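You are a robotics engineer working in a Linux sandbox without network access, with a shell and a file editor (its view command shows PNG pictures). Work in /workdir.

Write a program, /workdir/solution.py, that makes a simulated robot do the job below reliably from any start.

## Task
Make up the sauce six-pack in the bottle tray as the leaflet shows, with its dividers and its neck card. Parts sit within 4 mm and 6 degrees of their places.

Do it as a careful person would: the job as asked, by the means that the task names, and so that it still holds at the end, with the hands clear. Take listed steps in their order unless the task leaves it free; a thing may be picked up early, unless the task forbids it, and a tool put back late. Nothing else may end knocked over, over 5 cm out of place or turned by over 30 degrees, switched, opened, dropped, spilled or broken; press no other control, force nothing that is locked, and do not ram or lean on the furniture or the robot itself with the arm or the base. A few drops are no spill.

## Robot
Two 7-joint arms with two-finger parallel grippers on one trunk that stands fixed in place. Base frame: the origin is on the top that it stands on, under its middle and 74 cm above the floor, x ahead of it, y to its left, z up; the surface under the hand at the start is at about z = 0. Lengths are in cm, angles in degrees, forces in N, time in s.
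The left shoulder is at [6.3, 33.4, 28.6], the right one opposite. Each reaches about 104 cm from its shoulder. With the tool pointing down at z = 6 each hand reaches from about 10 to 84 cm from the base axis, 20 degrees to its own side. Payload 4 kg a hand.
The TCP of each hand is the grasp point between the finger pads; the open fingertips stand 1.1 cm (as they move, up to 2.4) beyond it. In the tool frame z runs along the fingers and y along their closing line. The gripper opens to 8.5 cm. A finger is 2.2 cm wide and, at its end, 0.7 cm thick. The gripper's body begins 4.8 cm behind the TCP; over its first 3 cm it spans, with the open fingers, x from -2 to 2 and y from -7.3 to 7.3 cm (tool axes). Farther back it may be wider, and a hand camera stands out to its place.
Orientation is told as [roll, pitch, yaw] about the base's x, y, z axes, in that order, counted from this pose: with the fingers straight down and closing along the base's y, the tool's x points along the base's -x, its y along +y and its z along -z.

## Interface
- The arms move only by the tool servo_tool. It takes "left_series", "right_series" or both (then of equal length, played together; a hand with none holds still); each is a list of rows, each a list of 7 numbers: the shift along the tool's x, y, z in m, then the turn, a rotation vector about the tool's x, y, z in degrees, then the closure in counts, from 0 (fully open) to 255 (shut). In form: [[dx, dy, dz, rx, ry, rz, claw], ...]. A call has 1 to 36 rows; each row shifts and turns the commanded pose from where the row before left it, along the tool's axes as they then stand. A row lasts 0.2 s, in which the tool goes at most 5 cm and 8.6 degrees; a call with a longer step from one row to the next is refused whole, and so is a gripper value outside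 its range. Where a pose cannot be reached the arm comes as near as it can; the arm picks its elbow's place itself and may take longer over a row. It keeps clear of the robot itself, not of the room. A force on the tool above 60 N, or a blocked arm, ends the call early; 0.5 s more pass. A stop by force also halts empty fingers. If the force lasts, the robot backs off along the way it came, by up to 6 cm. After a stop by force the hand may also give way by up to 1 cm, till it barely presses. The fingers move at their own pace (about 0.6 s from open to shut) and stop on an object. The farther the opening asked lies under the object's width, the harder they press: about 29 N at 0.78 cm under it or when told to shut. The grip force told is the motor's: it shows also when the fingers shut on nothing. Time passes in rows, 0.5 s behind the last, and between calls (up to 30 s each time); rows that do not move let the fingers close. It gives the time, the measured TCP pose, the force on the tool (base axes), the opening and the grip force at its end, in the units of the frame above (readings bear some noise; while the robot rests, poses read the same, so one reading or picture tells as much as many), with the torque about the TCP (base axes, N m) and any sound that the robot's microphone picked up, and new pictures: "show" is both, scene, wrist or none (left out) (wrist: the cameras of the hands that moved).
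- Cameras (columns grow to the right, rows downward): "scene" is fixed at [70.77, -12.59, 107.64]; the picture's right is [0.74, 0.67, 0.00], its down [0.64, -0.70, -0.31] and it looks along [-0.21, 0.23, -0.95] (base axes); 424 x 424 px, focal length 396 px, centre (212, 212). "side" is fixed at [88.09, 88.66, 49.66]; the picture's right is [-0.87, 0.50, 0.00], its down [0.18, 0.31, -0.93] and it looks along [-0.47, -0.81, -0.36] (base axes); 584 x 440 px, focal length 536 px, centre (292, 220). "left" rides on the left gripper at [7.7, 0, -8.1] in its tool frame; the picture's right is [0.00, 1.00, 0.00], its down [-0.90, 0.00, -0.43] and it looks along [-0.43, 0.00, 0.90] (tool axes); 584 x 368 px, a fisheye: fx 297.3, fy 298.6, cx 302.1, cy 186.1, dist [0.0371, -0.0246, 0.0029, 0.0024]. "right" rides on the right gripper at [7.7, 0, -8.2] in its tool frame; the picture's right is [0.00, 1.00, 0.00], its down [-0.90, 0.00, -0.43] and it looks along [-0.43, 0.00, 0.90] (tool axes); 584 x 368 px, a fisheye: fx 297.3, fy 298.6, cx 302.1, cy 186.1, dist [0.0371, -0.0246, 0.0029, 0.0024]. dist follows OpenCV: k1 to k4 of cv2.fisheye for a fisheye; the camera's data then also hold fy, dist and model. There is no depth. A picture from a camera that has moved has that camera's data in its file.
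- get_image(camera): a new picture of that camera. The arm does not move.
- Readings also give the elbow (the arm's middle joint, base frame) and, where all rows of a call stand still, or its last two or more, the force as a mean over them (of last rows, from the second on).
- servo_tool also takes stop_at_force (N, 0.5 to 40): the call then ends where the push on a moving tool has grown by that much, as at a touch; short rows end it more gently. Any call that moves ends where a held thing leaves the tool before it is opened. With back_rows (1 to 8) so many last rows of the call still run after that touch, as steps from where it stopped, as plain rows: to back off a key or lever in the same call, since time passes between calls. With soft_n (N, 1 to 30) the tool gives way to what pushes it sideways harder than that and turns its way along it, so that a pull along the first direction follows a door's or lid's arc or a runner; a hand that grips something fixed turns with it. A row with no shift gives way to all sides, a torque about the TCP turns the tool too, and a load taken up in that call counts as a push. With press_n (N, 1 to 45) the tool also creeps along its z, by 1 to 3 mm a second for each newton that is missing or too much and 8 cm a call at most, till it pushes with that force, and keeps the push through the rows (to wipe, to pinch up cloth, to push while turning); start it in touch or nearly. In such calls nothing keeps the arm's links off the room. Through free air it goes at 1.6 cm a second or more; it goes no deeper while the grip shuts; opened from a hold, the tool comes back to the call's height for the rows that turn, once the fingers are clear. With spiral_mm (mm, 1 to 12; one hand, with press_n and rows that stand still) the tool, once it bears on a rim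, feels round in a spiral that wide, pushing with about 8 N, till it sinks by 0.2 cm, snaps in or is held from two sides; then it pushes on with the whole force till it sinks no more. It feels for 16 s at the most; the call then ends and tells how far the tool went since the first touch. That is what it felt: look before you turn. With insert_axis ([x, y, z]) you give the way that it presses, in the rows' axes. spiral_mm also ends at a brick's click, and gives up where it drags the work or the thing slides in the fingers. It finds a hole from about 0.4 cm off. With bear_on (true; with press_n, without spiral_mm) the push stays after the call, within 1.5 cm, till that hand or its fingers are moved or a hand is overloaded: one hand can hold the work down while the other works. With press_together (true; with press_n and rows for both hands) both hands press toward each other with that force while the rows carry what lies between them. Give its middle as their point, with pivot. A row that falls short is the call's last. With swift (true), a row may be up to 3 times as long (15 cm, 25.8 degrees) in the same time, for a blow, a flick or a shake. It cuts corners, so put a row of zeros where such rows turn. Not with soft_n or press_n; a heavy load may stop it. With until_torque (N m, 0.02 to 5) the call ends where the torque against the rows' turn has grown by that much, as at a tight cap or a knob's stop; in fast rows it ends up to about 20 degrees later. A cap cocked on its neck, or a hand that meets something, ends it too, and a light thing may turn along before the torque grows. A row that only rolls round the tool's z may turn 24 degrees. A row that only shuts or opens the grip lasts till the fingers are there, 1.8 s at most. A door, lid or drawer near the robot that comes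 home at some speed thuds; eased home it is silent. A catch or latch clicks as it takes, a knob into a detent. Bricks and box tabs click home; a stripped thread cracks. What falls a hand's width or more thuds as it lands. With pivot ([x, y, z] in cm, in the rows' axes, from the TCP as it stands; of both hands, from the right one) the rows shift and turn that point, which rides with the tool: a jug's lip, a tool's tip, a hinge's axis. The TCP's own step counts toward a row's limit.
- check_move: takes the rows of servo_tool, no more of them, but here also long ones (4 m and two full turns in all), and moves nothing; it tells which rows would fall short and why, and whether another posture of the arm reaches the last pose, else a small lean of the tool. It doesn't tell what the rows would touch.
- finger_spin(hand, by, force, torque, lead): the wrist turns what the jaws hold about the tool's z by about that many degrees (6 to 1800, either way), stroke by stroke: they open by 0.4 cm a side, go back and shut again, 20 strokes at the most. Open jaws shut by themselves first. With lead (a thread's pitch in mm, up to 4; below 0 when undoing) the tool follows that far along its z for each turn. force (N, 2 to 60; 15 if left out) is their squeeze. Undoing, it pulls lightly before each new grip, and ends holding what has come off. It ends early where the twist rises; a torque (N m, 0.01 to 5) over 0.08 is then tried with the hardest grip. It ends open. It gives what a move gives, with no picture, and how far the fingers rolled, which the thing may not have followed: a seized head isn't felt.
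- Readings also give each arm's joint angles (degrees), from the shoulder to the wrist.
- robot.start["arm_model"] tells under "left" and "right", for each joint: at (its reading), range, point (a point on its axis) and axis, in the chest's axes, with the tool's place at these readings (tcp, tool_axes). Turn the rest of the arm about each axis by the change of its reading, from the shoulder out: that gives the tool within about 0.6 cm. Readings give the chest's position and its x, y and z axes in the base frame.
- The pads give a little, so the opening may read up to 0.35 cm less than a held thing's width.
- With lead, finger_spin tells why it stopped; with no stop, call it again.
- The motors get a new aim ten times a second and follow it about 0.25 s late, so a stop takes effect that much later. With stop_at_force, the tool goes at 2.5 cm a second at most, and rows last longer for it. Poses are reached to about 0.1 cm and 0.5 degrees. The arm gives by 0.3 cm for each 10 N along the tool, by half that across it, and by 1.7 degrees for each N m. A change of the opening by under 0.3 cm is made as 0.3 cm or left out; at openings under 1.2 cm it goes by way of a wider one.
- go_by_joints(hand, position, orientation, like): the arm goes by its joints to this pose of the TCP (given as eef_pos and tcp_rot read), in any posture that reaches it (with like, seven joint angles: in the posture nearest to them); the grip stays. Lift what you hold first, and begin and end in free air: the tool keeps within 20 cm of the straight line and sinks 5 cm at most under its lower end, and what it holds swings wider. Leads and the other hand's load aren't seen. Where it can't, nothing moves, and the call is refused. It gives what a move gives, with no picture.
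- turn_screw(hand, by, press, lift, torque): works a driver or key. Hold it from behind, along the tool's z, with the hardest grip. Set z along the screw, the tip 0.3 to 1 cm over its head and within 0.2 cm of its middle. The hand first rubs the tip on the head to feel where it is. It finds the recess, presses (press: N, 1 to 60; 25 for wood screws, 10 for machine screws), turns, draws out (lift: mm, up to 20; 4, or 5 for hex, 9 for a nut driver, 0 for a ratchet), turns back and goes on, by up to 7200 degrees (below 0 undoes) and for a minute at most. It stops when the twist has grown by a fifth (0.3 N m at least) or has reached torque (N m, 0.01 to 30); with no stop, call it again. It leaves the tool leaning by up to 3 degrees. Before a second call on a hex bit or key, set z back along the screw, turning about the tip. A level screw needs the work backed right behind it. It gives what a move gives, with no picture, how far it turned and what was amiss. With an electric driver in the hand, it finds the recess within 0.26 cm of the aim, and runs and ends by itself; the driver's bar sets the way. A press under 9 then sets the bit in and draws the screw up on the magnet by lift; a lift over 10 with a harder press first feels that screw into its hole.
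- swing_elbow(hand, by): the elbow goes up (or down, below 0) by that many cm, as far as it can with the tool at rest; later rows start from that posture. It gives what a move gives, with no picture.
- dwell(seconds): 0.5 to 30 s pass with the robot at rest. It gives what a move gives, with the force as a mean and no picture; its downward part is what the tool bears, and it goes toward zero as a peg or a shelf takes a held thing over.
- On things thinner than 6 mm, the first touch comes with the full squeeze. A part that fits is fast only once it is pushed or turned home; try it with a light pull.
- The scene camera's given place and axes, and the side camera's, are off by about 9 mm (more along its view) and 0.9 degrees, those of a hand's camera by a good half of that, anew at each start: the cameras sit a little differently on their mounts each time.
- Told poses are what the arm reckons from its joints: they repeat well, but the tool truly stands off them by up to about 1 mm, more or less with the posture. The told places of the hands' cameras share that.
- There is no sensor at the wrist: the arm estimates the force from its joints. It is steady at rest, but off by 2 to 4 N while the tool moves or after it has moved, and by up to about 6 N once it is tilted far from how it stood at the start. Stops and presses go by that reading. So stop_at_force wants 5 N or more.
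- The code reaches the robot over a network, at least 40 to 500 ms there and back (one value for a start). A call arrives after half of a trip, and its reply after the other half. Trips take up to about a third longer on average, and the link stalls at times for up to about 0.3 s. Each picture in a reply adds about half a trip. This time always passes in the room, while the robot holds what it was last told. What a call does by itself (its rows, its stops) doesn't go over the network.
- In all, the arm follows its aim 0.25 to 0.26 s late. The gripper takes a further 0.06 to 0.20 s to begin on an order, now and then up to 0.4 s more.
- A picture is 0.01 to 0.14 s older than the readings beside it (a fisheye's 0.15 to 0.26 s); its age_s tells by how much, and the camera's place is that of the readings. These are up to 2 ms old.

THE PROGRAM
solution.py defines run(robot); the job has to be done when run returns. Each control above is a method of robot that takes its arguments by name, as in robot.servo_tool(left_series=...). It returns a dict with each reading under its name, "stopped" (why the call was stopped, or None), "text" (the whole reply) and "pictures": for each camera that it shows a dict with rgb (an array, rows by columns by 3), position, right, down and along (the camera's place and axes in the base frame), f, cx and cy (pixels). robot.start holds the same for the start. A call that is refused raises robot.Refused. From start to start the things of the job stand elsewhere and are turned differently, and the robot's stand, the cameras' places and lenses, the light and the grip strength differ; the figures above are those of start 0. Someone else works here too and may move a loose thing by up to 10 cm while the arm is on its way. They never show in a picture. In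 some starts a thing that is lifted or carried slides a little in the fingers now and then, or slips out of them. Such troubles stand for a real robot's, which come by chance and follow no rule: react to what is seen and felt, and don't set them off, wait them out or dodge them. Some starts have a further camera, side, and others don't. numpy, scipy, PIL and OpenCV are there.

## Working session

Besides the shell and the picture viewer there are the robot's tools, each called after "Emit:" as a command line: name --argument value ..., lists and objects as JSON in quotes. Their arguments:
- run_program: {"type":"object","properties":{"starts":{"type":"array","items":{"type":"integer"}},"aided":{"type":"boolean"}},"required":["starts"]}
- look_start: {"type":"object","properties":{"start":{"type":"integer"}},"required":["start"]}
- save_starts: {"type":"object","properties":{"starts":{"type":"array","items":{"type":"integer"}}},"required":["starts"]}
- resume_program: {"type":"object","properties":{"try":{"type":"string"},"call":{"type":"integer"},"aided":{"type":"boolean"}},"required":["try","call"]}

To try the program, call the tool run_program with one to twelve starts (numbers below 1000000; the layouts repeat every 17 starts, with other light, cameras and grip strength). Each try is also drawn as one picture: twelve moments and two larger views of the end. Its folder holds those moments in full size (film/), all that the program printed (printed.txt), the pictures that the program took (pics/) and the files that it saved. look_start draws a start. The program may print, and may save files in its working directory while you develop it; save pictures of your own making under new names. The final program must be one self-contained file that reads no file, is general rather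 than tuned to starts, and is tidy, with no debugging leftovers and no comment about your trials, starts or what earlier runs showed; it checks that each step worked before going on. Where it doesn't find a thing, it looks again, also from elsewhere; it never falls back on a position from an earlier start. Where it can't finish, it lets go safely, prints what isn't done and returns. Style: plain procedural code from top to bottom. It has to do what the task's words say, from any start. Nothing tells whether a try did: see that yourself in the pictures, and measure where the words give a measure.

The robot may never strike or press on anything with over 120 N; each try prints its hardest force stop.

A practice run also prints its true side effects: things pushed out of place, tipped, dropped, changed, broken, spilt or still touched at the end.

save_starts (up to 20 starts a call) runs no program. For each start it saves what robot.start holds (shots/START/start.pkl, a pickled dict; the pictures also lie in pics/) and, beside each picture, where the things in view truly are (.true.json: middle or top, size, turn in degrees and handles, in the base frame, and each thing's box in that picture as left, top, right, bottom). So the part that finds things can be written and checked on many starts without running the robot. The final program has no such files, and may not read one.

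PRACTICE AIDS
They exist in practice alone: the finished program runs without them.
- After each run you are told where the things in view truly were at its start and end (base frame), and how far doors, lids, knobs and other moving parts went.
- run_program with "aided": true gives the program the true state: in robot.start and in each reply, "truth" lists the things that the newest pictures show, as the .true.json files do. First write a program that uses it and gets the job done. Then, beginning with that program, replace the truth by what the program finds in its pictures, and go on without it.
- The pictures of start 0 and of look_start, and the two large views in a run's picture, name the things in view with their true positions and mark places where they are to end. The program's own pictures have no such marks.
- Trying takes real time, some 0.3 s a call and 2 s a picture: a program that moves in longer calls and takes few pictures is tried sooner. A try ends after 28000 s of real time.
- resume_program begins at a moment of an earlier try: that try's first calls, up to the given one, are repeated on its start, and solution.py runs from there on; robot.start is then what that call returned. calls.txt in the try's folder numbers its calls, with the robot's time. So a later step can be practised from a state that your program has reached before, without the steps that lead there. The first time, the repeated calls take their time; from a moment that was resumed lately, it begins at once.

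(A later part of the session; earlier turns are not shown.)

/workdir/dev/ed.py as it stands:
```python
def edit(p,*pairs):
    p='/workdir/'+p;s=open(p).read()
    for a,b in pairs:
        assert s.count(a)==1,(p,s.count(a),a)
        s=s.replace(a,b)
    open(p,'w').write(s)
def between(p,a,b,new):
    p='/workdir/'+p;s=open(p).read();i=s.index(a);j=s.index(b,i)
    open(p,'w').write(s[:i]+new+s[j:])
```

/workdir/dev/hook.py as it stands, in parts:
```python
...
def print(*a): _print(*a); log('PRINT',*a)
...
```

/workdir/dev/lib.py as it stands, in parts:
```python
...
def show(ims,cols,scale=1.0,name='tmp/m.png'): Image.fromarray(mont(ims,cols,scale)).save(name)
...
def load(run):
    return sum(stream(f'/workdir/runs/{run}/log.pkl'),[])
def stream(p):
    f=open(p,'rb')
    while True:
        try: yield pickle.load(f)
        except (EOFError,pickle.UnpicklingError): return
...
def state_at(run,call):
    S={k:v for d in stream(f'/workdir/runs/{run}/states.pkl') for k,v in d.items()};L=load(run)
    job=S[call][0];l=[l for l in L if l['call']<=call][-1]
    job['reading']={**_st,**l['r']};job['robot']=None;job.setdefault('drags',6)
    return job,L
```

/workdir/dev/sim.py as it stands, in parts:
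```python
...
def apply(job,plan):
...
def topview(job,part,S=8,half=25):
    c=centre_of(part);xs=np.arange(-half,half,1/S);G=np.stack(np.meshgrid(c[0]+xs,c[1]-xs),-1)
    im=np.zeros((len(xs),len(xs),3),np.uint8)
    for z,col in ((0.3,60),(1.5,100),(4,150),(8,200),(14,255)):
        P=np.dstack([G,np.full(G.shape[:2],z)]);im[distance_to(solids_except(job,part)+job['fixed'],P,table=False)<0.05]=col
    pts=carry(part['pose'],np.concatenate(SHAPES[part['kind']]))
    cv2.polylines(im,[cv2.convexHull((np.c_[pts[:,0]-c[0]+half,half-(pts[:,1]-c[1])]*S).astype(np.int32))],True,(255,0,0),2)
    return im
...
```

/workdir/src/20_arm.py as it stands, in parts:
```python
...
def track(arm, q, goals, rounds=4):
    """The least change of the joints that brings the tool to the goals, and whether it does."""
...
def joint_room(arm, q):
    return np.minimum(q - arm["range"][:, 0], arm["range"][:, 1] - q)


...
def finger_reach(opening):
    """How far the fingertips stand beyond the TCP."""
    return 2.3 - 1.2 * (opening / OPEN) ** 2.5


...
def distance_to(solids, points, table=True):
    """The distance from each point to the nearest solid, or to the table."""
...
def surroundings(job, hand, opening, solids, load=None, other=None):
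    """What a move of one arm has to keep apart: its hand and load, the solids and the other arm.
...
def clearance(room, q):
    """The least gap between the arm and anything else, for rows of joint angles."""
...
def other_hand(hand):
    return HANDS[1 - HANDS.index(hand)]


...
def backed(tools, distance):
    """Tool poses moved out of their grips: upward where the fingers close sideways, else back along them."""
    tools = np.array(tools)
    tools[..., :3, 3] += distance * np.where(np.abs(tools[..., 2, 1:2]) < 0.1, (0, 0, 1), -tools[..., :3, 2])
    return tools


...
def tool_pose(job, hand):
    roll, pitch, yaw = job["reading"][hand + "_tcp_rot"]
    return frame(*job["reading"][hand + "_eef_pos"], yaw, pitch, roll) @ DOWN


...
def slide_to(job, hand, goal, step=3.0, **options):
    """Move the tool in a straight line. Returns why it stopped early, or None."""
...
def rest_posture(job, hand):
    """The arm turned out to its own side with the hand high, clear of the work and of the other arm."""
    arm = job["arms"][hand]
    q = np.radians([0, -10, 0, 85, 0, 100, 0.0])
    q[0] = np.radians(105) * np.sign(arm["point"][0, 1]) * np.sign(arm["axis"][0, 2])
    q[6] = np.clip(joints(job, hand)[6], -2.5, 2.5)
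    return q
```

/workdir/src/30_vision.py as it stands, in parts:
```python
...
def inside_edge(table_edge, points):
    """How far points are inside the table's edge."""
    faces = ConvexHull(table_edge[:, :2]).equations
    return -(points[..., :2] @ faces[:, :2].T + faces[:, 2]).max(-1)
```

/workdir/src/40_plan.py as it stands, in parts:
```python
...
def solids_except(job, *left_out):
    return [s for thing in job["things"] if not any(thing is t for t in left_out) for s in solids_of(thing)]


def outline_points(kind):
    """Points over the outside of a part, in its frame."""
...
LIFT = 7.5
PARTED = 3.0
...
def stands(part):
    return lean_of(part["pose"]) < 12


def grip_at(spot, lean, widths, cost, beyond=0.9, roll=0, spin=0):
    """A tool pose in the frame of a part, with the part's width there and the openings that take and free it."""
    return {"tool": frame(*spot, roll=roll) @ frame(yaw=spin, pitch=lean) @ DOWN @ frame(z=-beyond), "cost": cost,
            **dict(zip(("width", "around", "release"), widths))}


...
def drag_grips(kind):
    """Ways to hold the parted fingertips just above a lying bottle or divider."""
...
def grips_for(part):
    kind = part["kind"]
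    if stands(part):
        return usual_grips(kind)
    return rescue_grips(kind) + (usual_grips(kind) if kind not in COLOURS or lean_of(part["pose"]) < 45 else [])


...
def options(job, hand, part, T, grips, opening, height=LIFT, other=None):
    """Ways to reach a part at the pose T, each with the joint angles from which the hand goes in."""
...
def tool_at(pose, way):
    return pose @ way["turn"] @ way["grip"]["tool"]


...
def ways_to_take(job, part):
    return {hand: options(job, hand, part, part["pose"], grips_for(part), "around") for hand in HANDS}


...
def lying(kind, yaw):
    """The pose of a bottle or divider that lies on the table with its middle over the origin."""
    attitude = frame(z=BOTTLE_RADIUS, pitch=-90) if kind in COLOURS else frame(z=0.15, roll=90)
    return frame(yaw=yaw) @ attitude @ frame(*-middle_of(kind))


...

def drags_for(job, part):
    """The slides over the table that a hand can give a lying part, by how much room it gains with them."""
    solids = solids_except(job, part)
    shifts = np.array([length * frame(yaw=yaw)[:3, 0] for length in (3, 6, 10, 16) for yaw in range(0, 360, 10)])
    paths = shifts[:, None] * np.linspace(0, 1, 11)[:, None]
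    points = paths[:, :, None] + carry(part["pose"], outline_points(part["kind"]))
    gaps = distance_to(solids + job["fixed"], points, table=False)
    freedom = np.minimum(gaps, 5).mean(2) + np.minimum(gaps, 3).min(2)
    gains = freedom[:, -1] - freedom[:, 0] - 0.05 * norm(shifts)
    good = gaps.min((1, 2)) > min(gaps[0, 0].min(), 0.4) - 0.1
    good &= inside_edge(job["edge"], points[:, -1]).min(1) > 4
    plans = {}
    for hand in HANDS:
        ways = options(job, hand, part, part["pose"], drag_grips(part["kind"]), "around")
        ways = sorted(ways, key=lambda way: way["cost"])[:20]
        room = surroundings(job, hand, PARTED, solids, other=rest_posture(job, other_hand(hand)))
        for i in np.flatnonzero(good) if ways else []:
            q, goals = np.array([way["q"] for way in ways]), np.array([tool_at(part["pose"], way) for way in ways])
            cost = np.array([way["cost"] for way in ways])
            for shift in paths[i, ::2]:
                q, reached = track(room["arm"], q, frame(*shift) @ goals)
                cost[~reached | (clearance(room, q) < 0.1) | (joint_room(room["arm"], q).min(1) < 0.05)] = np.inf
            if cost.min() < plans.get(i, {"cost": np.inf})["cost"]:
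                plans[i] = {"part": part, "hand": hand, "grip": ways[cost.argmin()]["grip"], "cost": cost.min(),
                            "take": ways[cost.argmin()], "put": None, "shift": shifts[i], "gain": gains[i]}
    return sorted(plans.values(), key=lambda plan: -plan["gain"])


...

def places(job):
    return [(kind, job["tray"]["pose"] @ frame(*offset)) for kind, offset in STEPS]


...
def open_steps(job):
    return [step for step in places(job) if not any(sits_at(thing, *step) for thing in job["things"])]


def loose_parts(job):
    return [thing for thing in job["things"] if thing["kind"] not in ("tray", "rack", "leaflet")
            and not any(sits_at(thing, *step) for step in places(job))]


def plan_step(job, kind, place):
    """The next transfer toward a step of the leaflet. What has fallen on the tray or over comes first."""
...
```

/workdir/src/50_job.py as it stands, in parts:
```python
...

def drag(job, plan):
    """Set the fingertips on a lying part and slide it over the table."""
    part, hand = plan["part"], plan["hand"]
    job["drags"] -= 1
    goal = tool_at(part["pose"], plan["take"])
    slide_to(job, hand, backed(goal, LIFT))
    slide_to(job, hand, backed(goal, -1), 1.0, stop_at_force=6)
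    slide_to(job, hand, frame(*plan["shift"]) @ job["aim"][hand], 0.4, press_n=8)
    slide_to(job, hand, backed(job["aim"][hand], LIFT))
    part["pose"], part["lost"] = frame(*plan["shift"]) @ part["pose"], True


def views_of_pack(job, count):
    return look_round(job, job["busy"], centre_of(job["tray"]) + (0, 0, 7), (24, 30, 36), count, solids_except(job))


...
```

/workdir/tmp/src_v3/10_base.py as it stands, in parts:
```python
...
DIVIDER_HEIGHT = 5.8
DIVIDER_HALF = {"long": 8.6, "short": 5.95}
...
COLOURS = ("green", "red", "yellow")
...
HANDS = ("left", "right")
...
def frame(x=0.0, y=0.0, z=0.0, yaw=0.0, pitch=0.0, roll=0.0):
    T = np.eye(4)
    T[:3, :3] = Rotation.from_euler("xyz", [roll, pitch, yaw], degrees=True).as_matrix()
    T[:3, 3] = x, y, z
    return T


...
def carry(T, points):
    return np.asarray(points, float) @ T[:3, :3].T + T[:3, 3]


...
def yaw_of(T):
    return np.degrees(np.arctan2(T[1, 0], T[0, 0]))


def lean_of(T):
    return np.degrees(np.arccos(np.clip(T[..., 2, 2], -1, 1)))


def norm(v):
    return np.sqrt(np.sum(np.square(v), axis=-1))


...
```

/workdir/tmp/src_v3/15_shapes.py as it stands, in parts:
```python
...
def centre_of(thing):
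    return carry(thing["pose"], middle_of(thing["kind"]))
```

```bash
cd /workdir && ls runs | tail -30 && cat dev/sum.py && python dev/sum.py 016 170 | grep -n -i "start\|INJECT \w* \|TEST\|drag" | head -90; python - <<'E'
import json,glob
t=json.load(open(glob.glob('/workdir/shots/0/pics/*scene.true.json')[0]))
print(json.dumps(t)[:3000])
E
```

```text
012_start20
012_start21
012_start3
012_start5
013_start100
013_start101
013_start102
013_start103
013_start104
013_start105
013_start106
013_start107
013_start108
013_start109
013_start110
013_start111
014_start111
015_start111
016_start200
016_start201
016_start202
016_start203
016_start204
016_start205
016_start206
016_start207
016_start208
016_start209
016_start210
016_start211
import sys,glob,re
for d in sorted(glob.glob(f'/workdir/runs/{sys.argv[1]}_*'),key=lambda d:int(re.findall(r'\d+',d)[-1])):
    print('##',d.split('/')[-1])
    try: t=open(d+'/log.txt').read().split('\n')
    except: continue
    for l in t:
        if re.search(r'stopped|PRINT|find_again ->|REFUSED|Traceback|Error|approach -> \(False|sits_right -> \(False|GONE|INJECT|DRAG|drag ->|put_back|ONWARD|plan_step -> .* grip (4.6|2.6,3.4)|find_things -> \[.+\]$',l): print('  ',l.replace('; the commanded pose is now the measured one','')[:int(sys.argv[2]) if len(sys.argv)>2 else 150])
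1:## 016_start200
6:## 016_start201
33:## 016_start202
34:   [ 130.8 c53] INJECT long 0.17 [28.66 41.06 13.41]
37:   [ 159.3 c70] TEST DRAG right [3. 0. 0.] long at [27.14 41.55  1.85] yaw 43.3 lean 85 err [-0.16 -0.15  0.15] dyaw -0.7 tilt 86
39:   [ 228.8 c85] drag -> long LOST at [30.27 41.64  1.85] yaw 43.6 lean 85 err [ 2.37 -0.36  0.15] dyaw -0.4 tilt 86 (9.0s)
42:## 016_start203
43:   [ 253.7 c92] INJECT short 0.85 [23.93 30.37 13.32]
54:   [ 619.4 c215] INJECT red 0.09 [16.83  9.09 20.52]
60:## 016_start204
61:   [ 133.6 c50] INJECT long 0.39 [ 36.68 -11.05  14.26]
64:   [ 368.2 c100] INJECT short 0.6 [39.71 -5.92 13.7 ]
67:   [ 475.7 c151] INJECT short 0.68 [42.79 -2.58 13.96]
76:   [ 760.9 c252] INJECT green 0.86 [36.95  8.15 21.11]
79:   [ 792.0 c269] plan_step -> DRAG right [-3.   5.2  0. ] green at [36.01 20.27  2.49] yaw 2.7 lean 98 err [ 0.01 -0.13  0.09] dyaw 0.0 tilt 97 (10.7s)
81:   [ 844.1 c281] drag -> green LOST at [33.   25.48  2.58] yaw 2.0 lean 97 err [-0.7   0.58  0.28] dyaw 0.0 tilt 90 (0.0s)
84:   [1058.8 c360] INJECT red 0 [41.37 20.92 20.42]
88:   [1271.5 c455] INJECT yellow 0.97 [42.97 10.86 20.59]
91:   [1486.6 c546] INJECT card 1.01 [39.98  2.54 23.73]
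95:## 016_start205
96:   [ 160.5 c72] INJECT short 0.9 [40.6   9.31 13.64]
107:   [ 243.2 c111] TEST DRAG left [-15.04  -5.47   0.  ] short at [25.03 -4.7   2.28] yaw 44.9 lean 90 err [0.03 0.   0.08] dyaw -0.1 tilt 90
109:   [ 429.6 c127] drag -> short LOST at [ 10.08 -10.17   2.27] yaw 44.7 lean 89 err [-4.82 -0.67 -5.73] dyaw -1.3 tilt 86 (9.0s)
111:   [ 453.5 c139] plan_step -> DRAG right [3.86 4.6  0.  ] short at [-14.48 -35.38   0.15] yaw 29.3 lean 90 err [-20.18 -20.58 -29.05] dyaw 89.3 tilt 87 (1.5s)
112:   [ 500.1 c154] drag -> short LOST at [-10.63 -30.78   0.15] yaw 29.3 lean 90 err [-38.43 -24.28  -3.35] dyaw -15.7 tilt 7 (0.0s)
117:   [ 666.0 c197] plan_step -> DRAG right [3.86 4.6  0.  ] short at [-14.45 -35.62   0.15] yaw 28.8 lean 90 err [-42.25 -29.12  -3.35] dyaw -16.2 tilt 7 (1.5s)
118:   [ 701.8 c209] drag -> short LOST at [-10.59 -31.03   0.15] yaw 28.8 lean 90 err [-38.39 -24.53  -3.35] dyaw -16.2 tilt 7 (0.0s)
138:   [1254.1 c396] plan_step -> DRAG left [1.5 2.6 0. ] short at [-13.35 -33.37   0.15] yaw -44.7 lean 90 err [-41.15 -26.87  -3.35] dyaw -89.7 tilt 7 (2.4s)
140:   [1267.1 c398] plan_step -> DRAG left [1.5 2.6 0. ] short at [-13.35 -33.37   0.15] yaw -44.7 lean 90 err [-41.15 -26.87  -3.35] dyaw -89.7 tilt 7 (2.4s)
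142:   [1274.1 c399] plan_step -> DRAG left [1.5 2.6 0. ] short at [-13.35 -33.37   0.15] yaw -44.7 lean 90 err [-41.15 -26.87  -3.35] dyaw -89.7 tilt 7 (2.3s)
145:## 016_start206
146:   [ 143.7 c55] INJECT long 0.54 [28.51 30.37 13.15]
157:   [ 475.9 c143] INJECT short 0.38 [25.8  42.19 13.56]
161:   [ 602.2 c193] INJECT green 0.92 [19.82 22.38 21.26]
178:   [1013.4 c357] INJECT yellow 0.68 [26.94 29.56 20.54]
206:   [1675.5 c643] INJECT card 0.69 [24.5  40.68 21.22]
290:## 016_start207
291:   [ 175.2 c71] INJECT short 0.84 [38.85 -0.97 13.48]
302:   [ 574.2 c178] INJECT green 0 [50.77 46.93 20.43]
305:   [ 608.7 c195] plan_step -> DRAG left [3. 0. 0.] green at [43.74 47.5   2.3 ] yaw -1.8 lean 90 err [0.14 0.1  0.  ] dyaw 0.0 tilt 90 (6.5s)
307:   [ 654.6 c207] drag -> green LOST at [46.66 47.38  2.3 ] yaw -2.4 lean 90 err [ 0.16 -0.22  0.  ] dyaw 0.0 tilt 90 (0.0s)
310:   [1069.5 c345] INJECT card 0.24 [ 49.5  -12.89  17.51]
316:## 016_start208
317:   [ 136.3 c51] INJECT long 0.57 [27.49  0.84 14.2 ]
320:## 016_start209
331:   [ 444.1 c137] plan_step -> DRAG left [-2.78 15.76  0.  ] short at [32.16 50.44  1.44] yaw 90.3 lean 118 err [0.06 0.04 0.04] dyaw 0.3 tilt 116 (1.2s)
333:   [ 492.6 c150] drag -> short LOST at [29.42 66.38  1.58] yaw 89.8 lean 118 err [-1.78 10.48 -0.12] dyaw -4.2 tilt 97 (0.0s)
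338:   [ 589.8 c188] plan_step -> DRAG left [-1.74  9.85  0.  ] short at [32.83 56.35  1.41] yaw -77.4 lean 114 err [0.03 0.15 0.01] dyaw -0.4 tilt 116 (0.6s)
340:   [ 623.9 c200] drag -> short LOST at [30.86 66.34  1.58] yaw -77.4 lean 116 err [-1.24  3.64  1.38] dyaw 4.6 tilt 90 (0.0s)
343:   [ 823.9 c259] INJECT short 0.01 [21.27 46.92 13.62]
346:   [ 872.3 c281] plan_step -> DRAG left [ 0. 16.  0.] short at [17.41 49.15  1.36] yaw 91.3 lean 116 err [-0.09  0.05  0.06] dyaw 0.3 tilt 114 (0.4s)
348:   [ 914.5 c294] drag -> short LOST at [17.2  65.19  1.37] yaw 91.2 lean 115 err [-0.6  13.69 -0.13] dyaw 11.2 tilt 119 (0.0s)
350:   [ 945.3 c306] plan_step -> DRAG left [ 2.78 15.76  0.  ] short at [17.62 51.75  1.52] yaw -99.9 lean 120 err [-0.18  0.25  0.02] dyaw 0.1 tilt 119 (0.8s)
352:   [ 983.9 c319] drag -> short LOST at [20.18 67.52  1.56] yaw -99.6 lean 119 err [ 1.58 13.32 -0.14] dyaw -2.6 tilt 122 (0.0s)
354:   [1006.2 c331] plan_step -> DRAG left [-3.42  9.4   0.  ] short at [18.54 54.42  1.63] yaw 82.8 lean 120 err [-0.06  0.22 -0.07] dyaw -0.2 tilt 122 (1.2s)
357:   [1049.9 c343] drag -> short LOST at [14.84 63.83  1.67] yaw 83.1 lean 122 err [-2.56  8.83  0.47] dyaw 18.1 tilt 112 (0.0s)
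359:   [1072.0 c355] plan_step -> DRAG left [-3.   5.2  0. ] short at [17.35 55.18  1.28] yaw 64.8 lean 111 err [-0.05  0.18  0.08] dyaw -0.2 tilt 112 (3.2s)
361:   [1111.3 c367] drag -> short LOST at [14.14 60.48  1.35] yaw 64.9 lean 113 err [-3.16  5.38  0.15] dyaw 0.9 tilt 111 (0.0s)
377:## 016_start210
378:   [ 140.7 c55] INJECT long 0.89 [34.81 32.54 13.74]
381:   [ 381.4 c104] INJECT short 0 [51.96 50.42 13.78]
385:   [ 531.2 c172] INJECT green 0.47 [25.43 11.77 22.93]
388:## 016_start211
389:   [ 124.3 c52] INJECT long 0.64 [22.44 29.47 13.18]
400:   [ 417.0 c145] INJECT short 0.75 [24.74 32.72 13.28]
411:   [ 683.1 c270] INJECT red 0.32 [10.66 15.15 20.58]
414:   [ 716.1 c288] TEST DRAG right [ 9.4  -3.42  0.  ] red at [ 1.62 12.28  2.3 ] yaw 17.1 lean 90 err [ 0.02 -0.02  0.  ] dyaw 0.0 tilt 90
417:   [ 743.6 c298] drag -> red LOST at [11.04  8.84  2.3 ] yaw 17.1 lean 90 err [ 0.54 -0.26  0.  ] dyaw 0.0 tilt 90 (0.0s)
421:   [ 918.4 c376] INJECT yellow 0.93 [17.08 19.41 21.11]
{"time_s": 0.0, "things": [{"name": "long divider", "centre": [31.0, -20.0, 3.5], "size": [17.2, 0.3, 5.8], "yaw": 90.0, "tilt": 0, "foot_top_z": [0.6, 6.4], "box": [49, 226, 95, 273]}, {"name": "short divider", "centre": [39.0, -20.0, 3.5], "size": [11.9, 0.3, 5.8], "yaw": 90.0, "tilt": 0, "foot_top_z": [0.6, 6.4], "box": [79, 250, 115, 286]}, {"name": "short divider", "centre": [35.0, -20.0, 3.5], "size": [11.9, 0.3, 5.8], "yaw": 90.0, "tilt": 0, "foot_top_z": [0.6, 6.4], "box": [68, 245, 104, 275]}, {"name": "red sauce bottle", "centre": [41.4, 20.9, 6.5], "size": [4.6, 4.6, 12.9], "yaw": -20.0, "tilt": 0, "foot_top_z": [0.0, 12.9], "box": [201, 149, 217, 179]}, {"name": "red sauce bottle", "centre": [58.2, 26.0, 6.5], "size": [4.6, 4.6, 12.9], "yaw": -12.0, "tilt": 0, "foot_top_z": [0.0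, 12.9], "box": [256, 176, 277, 204]}, {"name": "green sauce bottle", "centre": [26.8, 43.4, 6.5], "size": [4.6, 4.6, 12.9], "yaw": -167.0, "tilt": 0, "foot_top_z": [0.0, 12.9], "box": [215, 63, 231, 99]}, {"name": "green sauce bottle", "centre": [33.3, 29.6, 6.5], "size": [4.6, 4.6, 12.9], "yaw": 26.0, "tilt": 0, "foot_top_z": [0.0, 12.9], "box": [201, 109, 217, 142]}, {"name": "yellow sauce bottle", "centre": [56.0, -2.1, 6.5], "size": [4.6, 4.6, 12.9], "yaw": 148.0, "tilt": 0, "foot_top_z": [0.0, 12.9], "box": [182, 250, 201, 272]}, {"name": "yellow sauce bottle", "centre": [48.3, 37.5, 6.5], "size": [4.6, 4.6, 12.9], "yaw": -34.0, "tilt": 0, "foot_top_z": [0.0, 12.9], "box": [256, 123, 275, 155]}, {"name": "neck card", "centre": [52.5, -20.0, 3.2], "size": [15.6, 10.3, 6.4], "yaw": -161.0, "tilt": 0, "foot_top_z": [0.0, 6.4], "box": [102, 275, 172, 335]}, {"name": "bottle tray", "centre": [40.0, 5.0, 2.6], "size": [16.2, 10.9, 5.2], "yaw": 90.0, "tilt": 0, "foot_top_z": [0.0, 5.2], "box": [134, 169, 202, 241]}, {"name": "six-pack leaflet", "centre": [18.2, 1.0, 13.3], "size": [42.0, 19.3, 26.5], "yaw": 92.0, "tilt": 0, "foot_top_z": [0.0, 26.5], "box": [0, 53, 177, 243]}]}
```

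```bash
cd /workdir && cp -r src tmp/src_v4 && python - <<'E'
import sys;sys.path.insert(0,'dev')
from ed import *
between('src/40_plan.py','def drag_grips(kind):','def grips_for(part):','''def drag_grips(kind):
    """Ways to set the parted fingertips on a lying bottle, or on the table beside a divider to push it."""
    parted, tips, leans = (PARTED,) * 3, finger_reach(PARTED) + 0.2, (0, -15, 15)
    if kind in COLOURS:
        return [grip_at((0, 0, 4), s * (90 + lean), parted, 0, tips + 2.05) for s in (-1, 1) for lean in leans]
    ends = [((s * (DIVIDER_HALF[kind] + 1.7), y, 0), 0) for s in (-1, 1) for y in (0, -1, 1)]
    sides = [((0.8, s * (DIVIDER_HEIGHT / 2 + 1.7), 0), 90) for s in (-1, 1) if kind == "long"]
    sides += [((0, s * (DIVIDER_HEIGHT / 2 + 1.7), 0), 90) for s in (-1, 1) if kind == "short"]
    return [grip_at(spot, lean, parted, 0, tips + 0.02 * abs(lean), 0, spin)
            for spot, spin in ends + sides for lean in leans]


''')
E
cat dev/sim.py; cat tmp/f.py; cat tmp/j.py; cat tmp/i.py
```

```text
exec(open('/workdir/dev/lib.py').read())
import json
def layout(n):
    tr={}
    for f in glob.glob(f'/workdir/shots/{n}/pics/*.true.json'):
        j=json.load(open(f))
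        for t in (j['things'] if isinstance(j,dict) else j): tr[t['name'],tuple(np.round(t['centre']))]=t
    st=pickle.load(open(f'/workdir/shots/{n}/start.pkl','rb'))
    job=new_job(None,dict(st));job['things']=things_from(list(tr.values()));job['held']={};job['busy']='left';job['mounts']={};job['drags']=6
    for k in ('tray','rack'): job[k]=[t for t in job['things'] if t['kind']==k][0]
    job['edge']=EDGES[n]
    for h in HANDS: job['reading'][h+'_joint angles']=np.degrees(rest_posture(job,h))
    return job
EDGES={n:np.array([(-5,-45,0),(70,-45,0),(70,85,0),(-5,85,0)],float) for n in range(17)}
def apply(job,plan):
    s=''
    if not plan['put']:
        plan['part']['pose']=frame(*plan['shift'])@plan['part']['pose'];job['drags']-=1
        return f"{plan['hand'][0]}DRAG{plan['shift'][:2].round(0)}"
    while plan:
        h=plan['hand'];job['busy']=h
        job['reading'][h+'_joint angles']=np.degrees(plan['put']['q']);job['reading'][other_hand(h)+'_joint angles']=np.degrees(rest_posture(job,other_hand(h)))
        plan['part']['pose']=plan['place']
        fin=any(sits_at(plan['part'],*st) for st in places(job))
        s+=f"{h[0]}{plan['cost']:.0f}({plan['grip']['width']},{plan['grip']['around']})"+('' if fin else '>' if plan['onward'] else '_' if lean_of(plan['place'])>45 else '^')
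        plan=plan['onward']
    return s

def fall(job,part,rng,spread=9):
    """drop somewhere between its place and the tray"""
    kind=part['kind']
    for _ in range(2000):
        a,b=centre_of(part),centre_of(job['tray'])
        p=a+(b-a)*rng.choice([0,rng.uniform()])+rng.normal(0,spread,3);yaw=rng.uniform(0,360)
        if kind=='card':
            T=frame(p[0],p[1],0,yaw)@(frame(z=0.15)@frame(0,0,0,roll=0) if rng.uniform()<0 else frame(z=4.0,roll=128.8))
        else: T=frame(p[0],p[1])@lying(kind,yaw)
        pts=carry(T,np.concatenate([outline_points(kind),np.concatenate(SHAPES[kind])]))
        sol=solids_except(job,part)+job['fixed']+[solid(job['tray']['pose'],(-8,8),(-5,5),(0,5))]
        if distance_to(sol,pts,table=False).min()>0.1 and inside_edge(job['edge'],pts).min()>1:
            part['pose']=T;return

def topview(job,part,S=8,half=25):
    c=centre_of(part);xs=np.arange(-half,half,1/S);G=np.stack(np.meshgrid(c[0]+xs,c[1]-xs),-1)
    im=np.zeros((len(xs),len(xs),3),np.uint8)
    for z,col in ((0.3,60),(1.5,100),(4,150),(8,200),(14,255)):
        P=np.dstack([G,np.full(G.shape[:2],z)]);im[distance_to(solids_except(job,part)+job['fixed'],P,table=False)<0.05]=col
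    pts=carry(part['pose'],np.concatenate(SHAPES[part['kind']]))
    cv2.polylines(im,[cv2.convexHull((np.c_[pts[:,0]-c[0]+half,half-(pts[:,1]-c[1])]*S).astype(np.int32))],True,(255,0,0),2)
    return im
def case(seed,kinds):
    rng=np.random.default_rng(seed);n=seed%17;job=layout(n)
    k=rng.choice([i for i,(kind,_) in enumerate(STEPS) if kind in kinds])
    for kind,place in places(job)[:k]:
        [p for p in loose_parts(job) if p['kind']==kind][0]['pose']=place
    kind,place=places(job)[k];part=[p for p in loose_parts(job) if p['kind']==kind][0]
    fall(job,part,rng,9 if kind in COLOURS else 5)
    return job,part
exec(open('dev/sim.py').read())
kinds=sys.argv[1].split(',')
for seed in (eval(sys.argv[2])):
    rng=np.random.default_rng(seed);n=seed%17;job=layout(n)
    if len(job['things'])<13: continue
    k=rng.choice([i for i,(kind,_) in enumerate(STEPS) if kind in kinds])
    for kind,place in places(job)[:k]:
        [p for p in loose_parts(job) if p['kind']==kind][0]['pose']=place
    kind,place=places(job)[k];part=[p for p in loose_parts(job) if p['kind']==kind][0]
    fall(job,part,rng,9 if kind in COLOURS else 5);c=centre_of(part);out=[];t0=time.process_time();ok=False
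    try:
        for _ in range(12):
            ok=not any(p is part for p in loose_parts(job))
            if ok: break
            out.append(apply(job,plan_step(job,*open_steps(job)[0])))
    except Trouble as e: out.append(str(e))
    print('OK ' if ok else 'BAD',seed,kind,c[:2].round(0),' '.join(out),f'{time.process_time()-t0:.0f}s',flush=True)
exec(open('dev/sim.py').read())
job,L=state_at(sys.argv[1],int(sys.argv[2]))
kind,place=open_steps(job)[0]
part=[p for p in job['things'] if p['kind']==kind and (p['lost'] or not stands(p))][0];part['lost']=False
print(part['pose'])
t0=time.process_time()
takes=ways_to_take(job,part)
for h in HANDS:
    print(h,len(takes[h]))
    for g in grips_in(takes[h]):
        ws=[w for w in takes[h] if w['grip'] is g];print('  ',g['width'],g['around'],g['tool'][:3,3],g['tool'][:3,2],len(ws),round(min(w['cost'] for w in ws),1))
for _ in range(8):
    if not any(p is part for p in loose_parts(job)): break
    print(apply(job,plan_step(job,*open_steps(job)[0])),centre_of(part),round(time.process_time()-t0))
exec(open('dev/lib.py').read())
ims=[]
for spec in sys.argv[1:]:
    run,calls=spec.split(':');L=load(run);calls=eval(calls)
    for c in calls:
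        l=min(L,key=lambda l:abs(l['call']-c));im=cv2.resize(img(l),(584,368)) if l['cam'] not in HANDS else img(l).copy()
        cv2.putText(im,f"{run[-3:]} c{l['call']} {l['cam']} {l['tag']}",(4,16),0,.55,(255,0,255),2);ims.append(im)
show(ims,3)
```

```bash
cd /workdir && python - <<'E'
import sys;sys.path.insert(0,'dev')
from ed import *
between('src/40_plan.py','def drag_grips(kind):','def grips_for(part):','''def drag_grips(kind):
    """Ways to set the parted fingertips on a lying bottle, or on the table beside a divider to push it."""
    parted, tips, leans = (PARTED,) * 3, finger_reach(PARTED) + 0.2, (0, -15, 15)
    if kind in COLOURS:
        return [grip_at((0, 0, 4), s * (90 + lean), parted, 0, tips + 2.05) for s in (-1, 1) for lean in leans]
    spots = [((DIVIDER_HALF[kind] + 1.7, y, 0), 0) for y in (0, -1, 1)] + [((0, DIVIDER_HEIGHT / 2 + 1.7, 0), 90)]
    return [grip_at(spot, lean, parted, 0, tips + 0.02 * abs(lean), 0, spin + half_turn)
            for spot, spin in spots for lean in leans for half_turn in (0, 180)]


def drag_frame(part):
    """The frame of those grips: a bottle's own, or one on the table under the middle of a divider."""
    return part["pose"] if part["kind"] in COLOURS else frame(*centre_of(part)[:2], 0, yaw_of(part["pose"]))


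''')
between('src/40_plan.py','def drags_for(job, part):','def places(job):','''def drag_shifts(job, part):
    """The shifts over the table that are open to a lying part, and how much room it gains with each."""
    first = yaw_of(drag_frame(part))
    shifts = np.array([length * frame(yaw=first + yaw)[:3, 0] for length in (3, 6, 10, 16) for yaw in range(0, 360, 10)])
    points = shifts[:, None, None] * np.linspace(0, 1, 11)[:, None, None]
    points = points + carry(part["pose"], outline_points(part["kind"]))
    gaps = distance_to(solids_except(job, part) + job["fixed"], points, table=False)
    freedom = np.minimum(gaps, 5).mean(2) + np.minimum(gaps, 3).min(2)
    good = gaps.min((1, 2)) > min(gaps[0, 0].min(), 0.7) - (0.1 if part["kind"] in COLOURS else 0.4)
    good &= inside_edge(job["edge"], points[:, -1]).min(1) > 4
    return zip(shifts[good], (freedom[:, -1] - freedom[:, 0] - 0.05 * norm(shifts))[good])


def drags_for(job, part):
    """The slides over the table that a hand can give a lying part, the most useful first."""
    kind, T = part["kind"], drag_frame(part)
    resting = part["pose"] if kind in COLOURS else T @ lying(kind, 0)
    plans = []
    for hand in HANDS:
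        room = surroundings(job, hand, PARTED, solids_except(job, part), other=rest_posture(job, other_hand(hand)))
        ways = sorted(options(job, hand, part, T, drag_grips(kind), "around"), key=lambda way: way["cost"])
        goals = np.array([tool_at(T, way) for way in ways]).reshape(-1, 4, 4)
        pushes = (T[:3, 3] - (goals[:, :3, 3] + finger_reach(PARTED) * goals[:, :3, 2])) * (1, 1, 0)
        for shift, gain in drag_shifts(job, part):
            suited = np.flatnonzero((kind in COLOURS) | (pushes @ shift > 0.95 * norm(pushes) * norm(shift)))[:20]
            if not len(suited):
                continue
            q, cost = np.array([ways[i]["q"] for i in suited]), np.array([ways[i]["cost"] for i in suited])
            for share in np.linspace(0, 1, 6):
                q, reached = track(room["arm"], q, frame(*share * shift) @ goals[suited])
                cost[~reached | (clearance(room, q) < 0.1) | (joint_room(room["arm"], q).min(1) < 0.05)] = np.inf
            if cost.min() < np.inf:
                way = ways[suited[cost.argmin()]]
                plans.append({"part": part, "hand": hand, "grip": way["grip"], "take": way, "put": None,
                              "shift": shift, "place": frame(*shift) @ resting, "cost": 0.02 * cost.min() - gain})
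    return sorted(plans, key=lambda plan: plan["cost"])


def plan_drag(job, part):
    """A slide that brings a lying part to where it can be gripped, or at least into the open."""
    if part["kind"] == "card" or stands(part) or centre_of(part)[2] > 3.2 or not job["drags"]:
        return None
    plans, pose = drags_for(job, part), part["pose"]
    for plan in plans[:80]:
        part["pose"] = plan["place"]
        takes = sum(ways_to_take(job, part).values(), [])
        part["pose"] = pose
        if sum(way["cost"] + way["grip"]["cost"] < 10 for way in takes) > 3:
            return plan
    return plans[0] if plans and plans[0]["cost"] < 0 else None


''')
between('src/50_job.py','def drag(job, plan):','def views_of_pack','''def drag(job, plan):
    """Slide a lying part over the table with the fingertips."""
    part, hand = plan["part"], plan["hand"]
    job["drags"] -= 1
    goal = tool_at(drag_frame(part), plan["take"])
    slide_to(job, hand, backed(goal, LIFT))
    slide_to(job, hand, backed(goal, -1), 1.0, stop_at_force=6)
    if tool_pose(job, hand)[2, 3] < goal[2, 3] + 0.7:
        slide_to(job, hand, frame(*plan["shift"]) @ job["aim"][hand], 0.4, press_n=8)
        part["pose"] = plan["place"]
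    slide_to(job, hand, backed(job["aim"][hand], LIFT))
    part["lost"] = True


''')
edit('dev/sim.py',("plan['part']['pose']=frame(*plan['shift'])@plan['part']['pose'];","plan['part']['pose']=plan['place'];"))
E
export OMP_NUM_THREADS=1; for c in 137 188 281 355; do python - <<E
exec(open('dev/sim.py').read())
S={k:v for d in stream('/workdir/runs/016_start209/states.pkl') for k,v in d.items()}
job,L=state_at('016_start209',$c)
kind,place=open_steps(job)[0];job['drags']=6
part=[p for p in job['things'] if p['kind']==kind and (p['lost'] or not stands(p))][0];part['lost']=False
t0=time.process_time();print($c,centre_of(part),lean_of(part['pose']),yaw_of(part['pose']),job['rack']['pose'][:2,3],yaw_of(job['rack']['pose']))
for _ in range(8):
    if not any(p is part for p in loose_parts(job)): break
    print('  ',apply(job,plan_step(job,*open_steps(job)[0])),centre_of(part),round(time.process_time()-t0))
E
done; grep -n "REFUSED" runs/016*/log.txt | cut -c1-400
```

```text
137 [32.16 50.44  1.44] 118.13912485130528 90.31969819942127 [24.93 50.12] 90.21022377942141
   lDRAG[-1. -3.] [31.65 47.48  0.15] 1
   l12(5.8,7.2)>r10(0.3,2.6) [19.96 22.33  3.2 ] 4
188 [32.83 56.35  1.41] 114.16317818276123 -77.36204773233082 [24.93 50.12] 90.21022377942141
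   l4(0.3,2.6) [32.83 56.35  1.41] 1
281 [17.41 49.15  1.36] 116.10409987212113 91.2599627279793 [24.93 50.12] 90.21022377942141
   lDRAG[ 0. -6.] [17.54 43.15  0.15] 1
   l9(0.3,3.0)^ [17.54 43.15  0.15] 6
355 [17.35 55.18  1.28] 111.01203380710271 64.77408162883454 [24.93 50.12] 90.21022377942141
   lDRAG[ 3. -1.] [20.06 53.91  0.15] 1
   l14(5.8,6.4)>r10(0.3,2.6) [19.96 27.63  3.2 ] 3
runs/016_start204/log.txt:140:[ 561.6 c185] REFUSED go_by_joints it found no way there; nothing moved
runs/016_start209/log.txt:399:[1177.1 c391] REFUSED go_by_joints it found no way there; nothing moved
runs/016_start209/log.txt:426:[1263.6 c422] REFUSED go_by_joints it found no way there; nothing movedTraceback (most recent call last):
  File "<stdin>", line 9, in <module>
  File "/workdir/src/40_plan.py", line 379, in plan_step
    raise Trouble(f"no arm can bring the {NAMES[kind]} to its place")
Trouble: no arm can bring the short divider to its place
Traceback (most recent call last):
  File "<stdin>", line 9, in <module>
  File "/workdir/src/40_plan.py", line 379, in plan_step
    raise Trouble(f"no arm can bring the {NAMES[kind]} to its place")
Trouble: no arm can bring the short divider to its place
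```

```bash
cd /workdir && export OMP_NUM_THREADS=1; cat > tmp/k2.py <<'E'
exec(open('dev/sim.py').read())
ims=[]
for c in (137,188,281,355):
    job,L=state_at('016_start209',c)
    kind,place=open_steps(job)[0];job['drags']=6
    part=[p for p in job['things'] if p['kind']==kind and (p['lost'] or not stands(p))][0];part['lost']=False
    ims.append(topview(job,part))
    print(c,[ (s[:2].round(0).tolist(),round(g,1)) for s,g in drag_shifts(job,part)][:100:4])
    for h in HANDS:
        ways=options(job,h,part,drag_frame(part),drag_grips(kind),'around')
        print('  ',h,len(ways),{tuple(tool_at(drag_frame(part),w)[:2,3].round(0)) for w in ways})
    print('  ',[(p['hand'],p['shift'][:2].round(0).tolist(),round(p['cost'],1)) for p in drags_for(job,part)])
show(ims,4)
E
python tmp/k2.py | sed 's/np.float64//g'
```

```text
137 [([-0.0, 3.0], (0.3)), ([-2.0, 2.0], (0.1)), ([-3.0, 1.0], (-0.6)), ([-3.0, -2.0], (-0.4)), ([-1.0, -3.0], (1.1)), ([-0.0, 6.0], (1.0)), ([-4.0, 5.0], (0.3)), ([-6.0, 1.0], (-1.0)), ([-5.0, -3.0], (-0.5)), ([-2.0, -6.0], (0.7)), ([-0.0, 10.0], (2.0)), ([-6.0, 8.0], (1.0)), ([-10.0, 2.0], (-1.2)), ([-9.0, -5.0], (-0.5)), ([-3.0, -9.0], (1.1)), ([-0.0, 16.0], (6.1)), ([-10.0, 12.0], (3.5)), ([-16.0, 3.0], (1.2)), ([-14.0, -8.0], (0.6)), ([-5.0, -15.0], (1.0))]
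   left 175 {((33.0), (42.0)), ((31.0), (59.0)), ((31.0), (43.0)), ((32.0), (59.0)), ((32.0), (43.0)), ((31.0), (58.0)), ((31.0), (42.0)), ((32.0), (42.0)), ((31.0), (57.0)), ((33.0), (59.0)), ((33.0), (43.0))}
   right 42 {((32.0), (42.0)), ((33.0), (42.0)), ((31.0), (42.0))}
   [('left', [-1.0, -3.0], (-1.0)), ('left', [0.0, -3.0], (-0.5)), ('left', [1.0, -3.0], (-0.0))]
188 [([1.0, -3.0], (-1.1)), ([-2.0, 3.0], (0.6)), ([-3.0, 1.0], (0.2)), ([-3.0, -1.0], (-0.3)), ([-1.0, -3.0], (-0.9)), ([1.0, -6.0], (-1.8)), ([-4.0, 4.0], (1.8)), ([-6.0, 1.0], (-0.4)), ([-5.0, -3.0], (-1.8)), ([-2.0, -6.0], (-1.5)), ([-2.0, 10.0], (5.2)), ([-8.0, 6.0], (3.6)), ([-10.0, -0.0], (-1.3)), ([-7.0, -7.0], (-2.7)), ([-1.0, -10.0], (-1.1)), ([-6.0, 15.0], (4.9)), ([-14.0, 7.0], (3.5)), ([-16.0, -4.0], (-0.9)), ([-10.0, -13.0], (-1.6)), ([1.0, -16.0], (0.6))]
   left 108 {((32.0), (65.0)), ((30.0), (64.0)), ((31.0), (64.0)), ((32.0), (64.0)), ((30.0), (63.0)), ((31.0), (63.0)), ((32.0), (63.0))}
   right 0 set()
   [('left', [-0.0, -3.0], (1.0)), ('left', [0.0, -3.0], (1.0)), ('left', [1.0, -3.0], (1.1)), ('left', [-1.0, -6.0], (1.6)), ('left', [0.0, -6.0], (1.6)), ('left', [1.0, -6.0], (1.8))]
281 [([-0.0, 3.0], (0.3)), ([-2.0, 2.0], (-0.1)), ([-3.0, 0.0], (-0.3)), ([-3.0, -2.0], (-0.6)), ([-1.0, -3.0], (-0.3)), ([1.0, -3.0], (0.7)), ([1.0, 3.0], (-0.0)), ([-1.0, 6.0], (0.7)), ([-5.0, 4.0], (0.5)), ([-6.0, -0.0], (-0.7)), ([-5.0, -4.0], (-0.9)), ([-1.0, -6.0], (-0.2)), ([-0.0, 10.0], (2.4)), ([-7.0, 8.0], (1.3)), ([-10.0, 2.0], (-0.9)), ([-8.0, -7.0], (-1.4)), ([-2.0, -10.0], (-0.6)), ([-0.0, 16.0], (5.2)), ([-11.0, 12.0], (4.5)), ([-16.0, 2.0], (-1.2)), ([0.0, -16.0], (-1.7))]
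   left 90 {((17.0), (57.0)), ((18.0), (57.0)), ((18.0), (58.0)), ((16.0), (57.0))}
   right 0 set()
   [('left', [0.0, -6.0], (-0.4)), ('left', [0.0, -3.0], (-0.2)), ('left', [-1.0, -6.0], (0.2)), ('left', [-0.0, -3.0], (0.2))]
355 [([1.0, 3.0], (1.0)), ([-1.0, 3.0], (2.5)), ([-2.0, 2.0], (1.9)), ([-3.0, -0.0], (-0.0)), ([-2.0, -2.0], (-0.8)), ([-0.0, -3.0], (-1.5)), ([2.0, -2.0], (-1.7)), ([3.0, 1.0], (-0.2)), ([2.0, 2.0], (0.8)), ([-0.0, 6.0], (4.0)), ([-4.0, 4.0], (4.3)), ([-6.0, 1.0], (0.2)), ([-5.0, -3.0], (-1.2)), ([-2.0, -6.0], (-2.0)), ([4.0, 9.0], (4.3)), ([-3.0, 10.0], (4.4)), ([-8.0, 6.0], (4.2)), ([-10.0, -1.0], (-0.8)), ([-7.0, -7.0], (-2.4)), ([-1.0, -10.0], (-2.0)), ([4.0, 15.0], (4.1)), ([-7.0, 15.0], (4.1)), ([-13.0, -9.0], (-3.1))]
   left 96 {((22.0), (62.0)), ((21.0), (63.0)), ((13.0), (57.0)), ((14.0), (57.0)), ((20.0), (63.0)), ((21.0), (62.0))}
   right 0 set()
   [('left', [-2.0, -2.0], (0.9)), ('left', [-2.0, -2.0], (1.0)), ('left', [-1.0, -3.0], (1.2)), ('left', [-1.0, -3.0], (1.4)), ('left', [-4.0, -4.0], (1.5)), ('left', [-0.0, -3.0], (1.5)), ('left', [3.0, -1.0], (1.6)), ('left', [-3.0, -5.0], (1.7)), ('left', [-3.0, -5.0], (1.8)), ('left', [-2.0, -6.0], (2.0)), ('left', [-1.0, -6.0], (2.2)), ('left', [-7.0, -7.0], (2.5)), ('left', [-4.0, -9.0], (2.5)), ('left', [-6.0, -8.0], (2.5))]
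```

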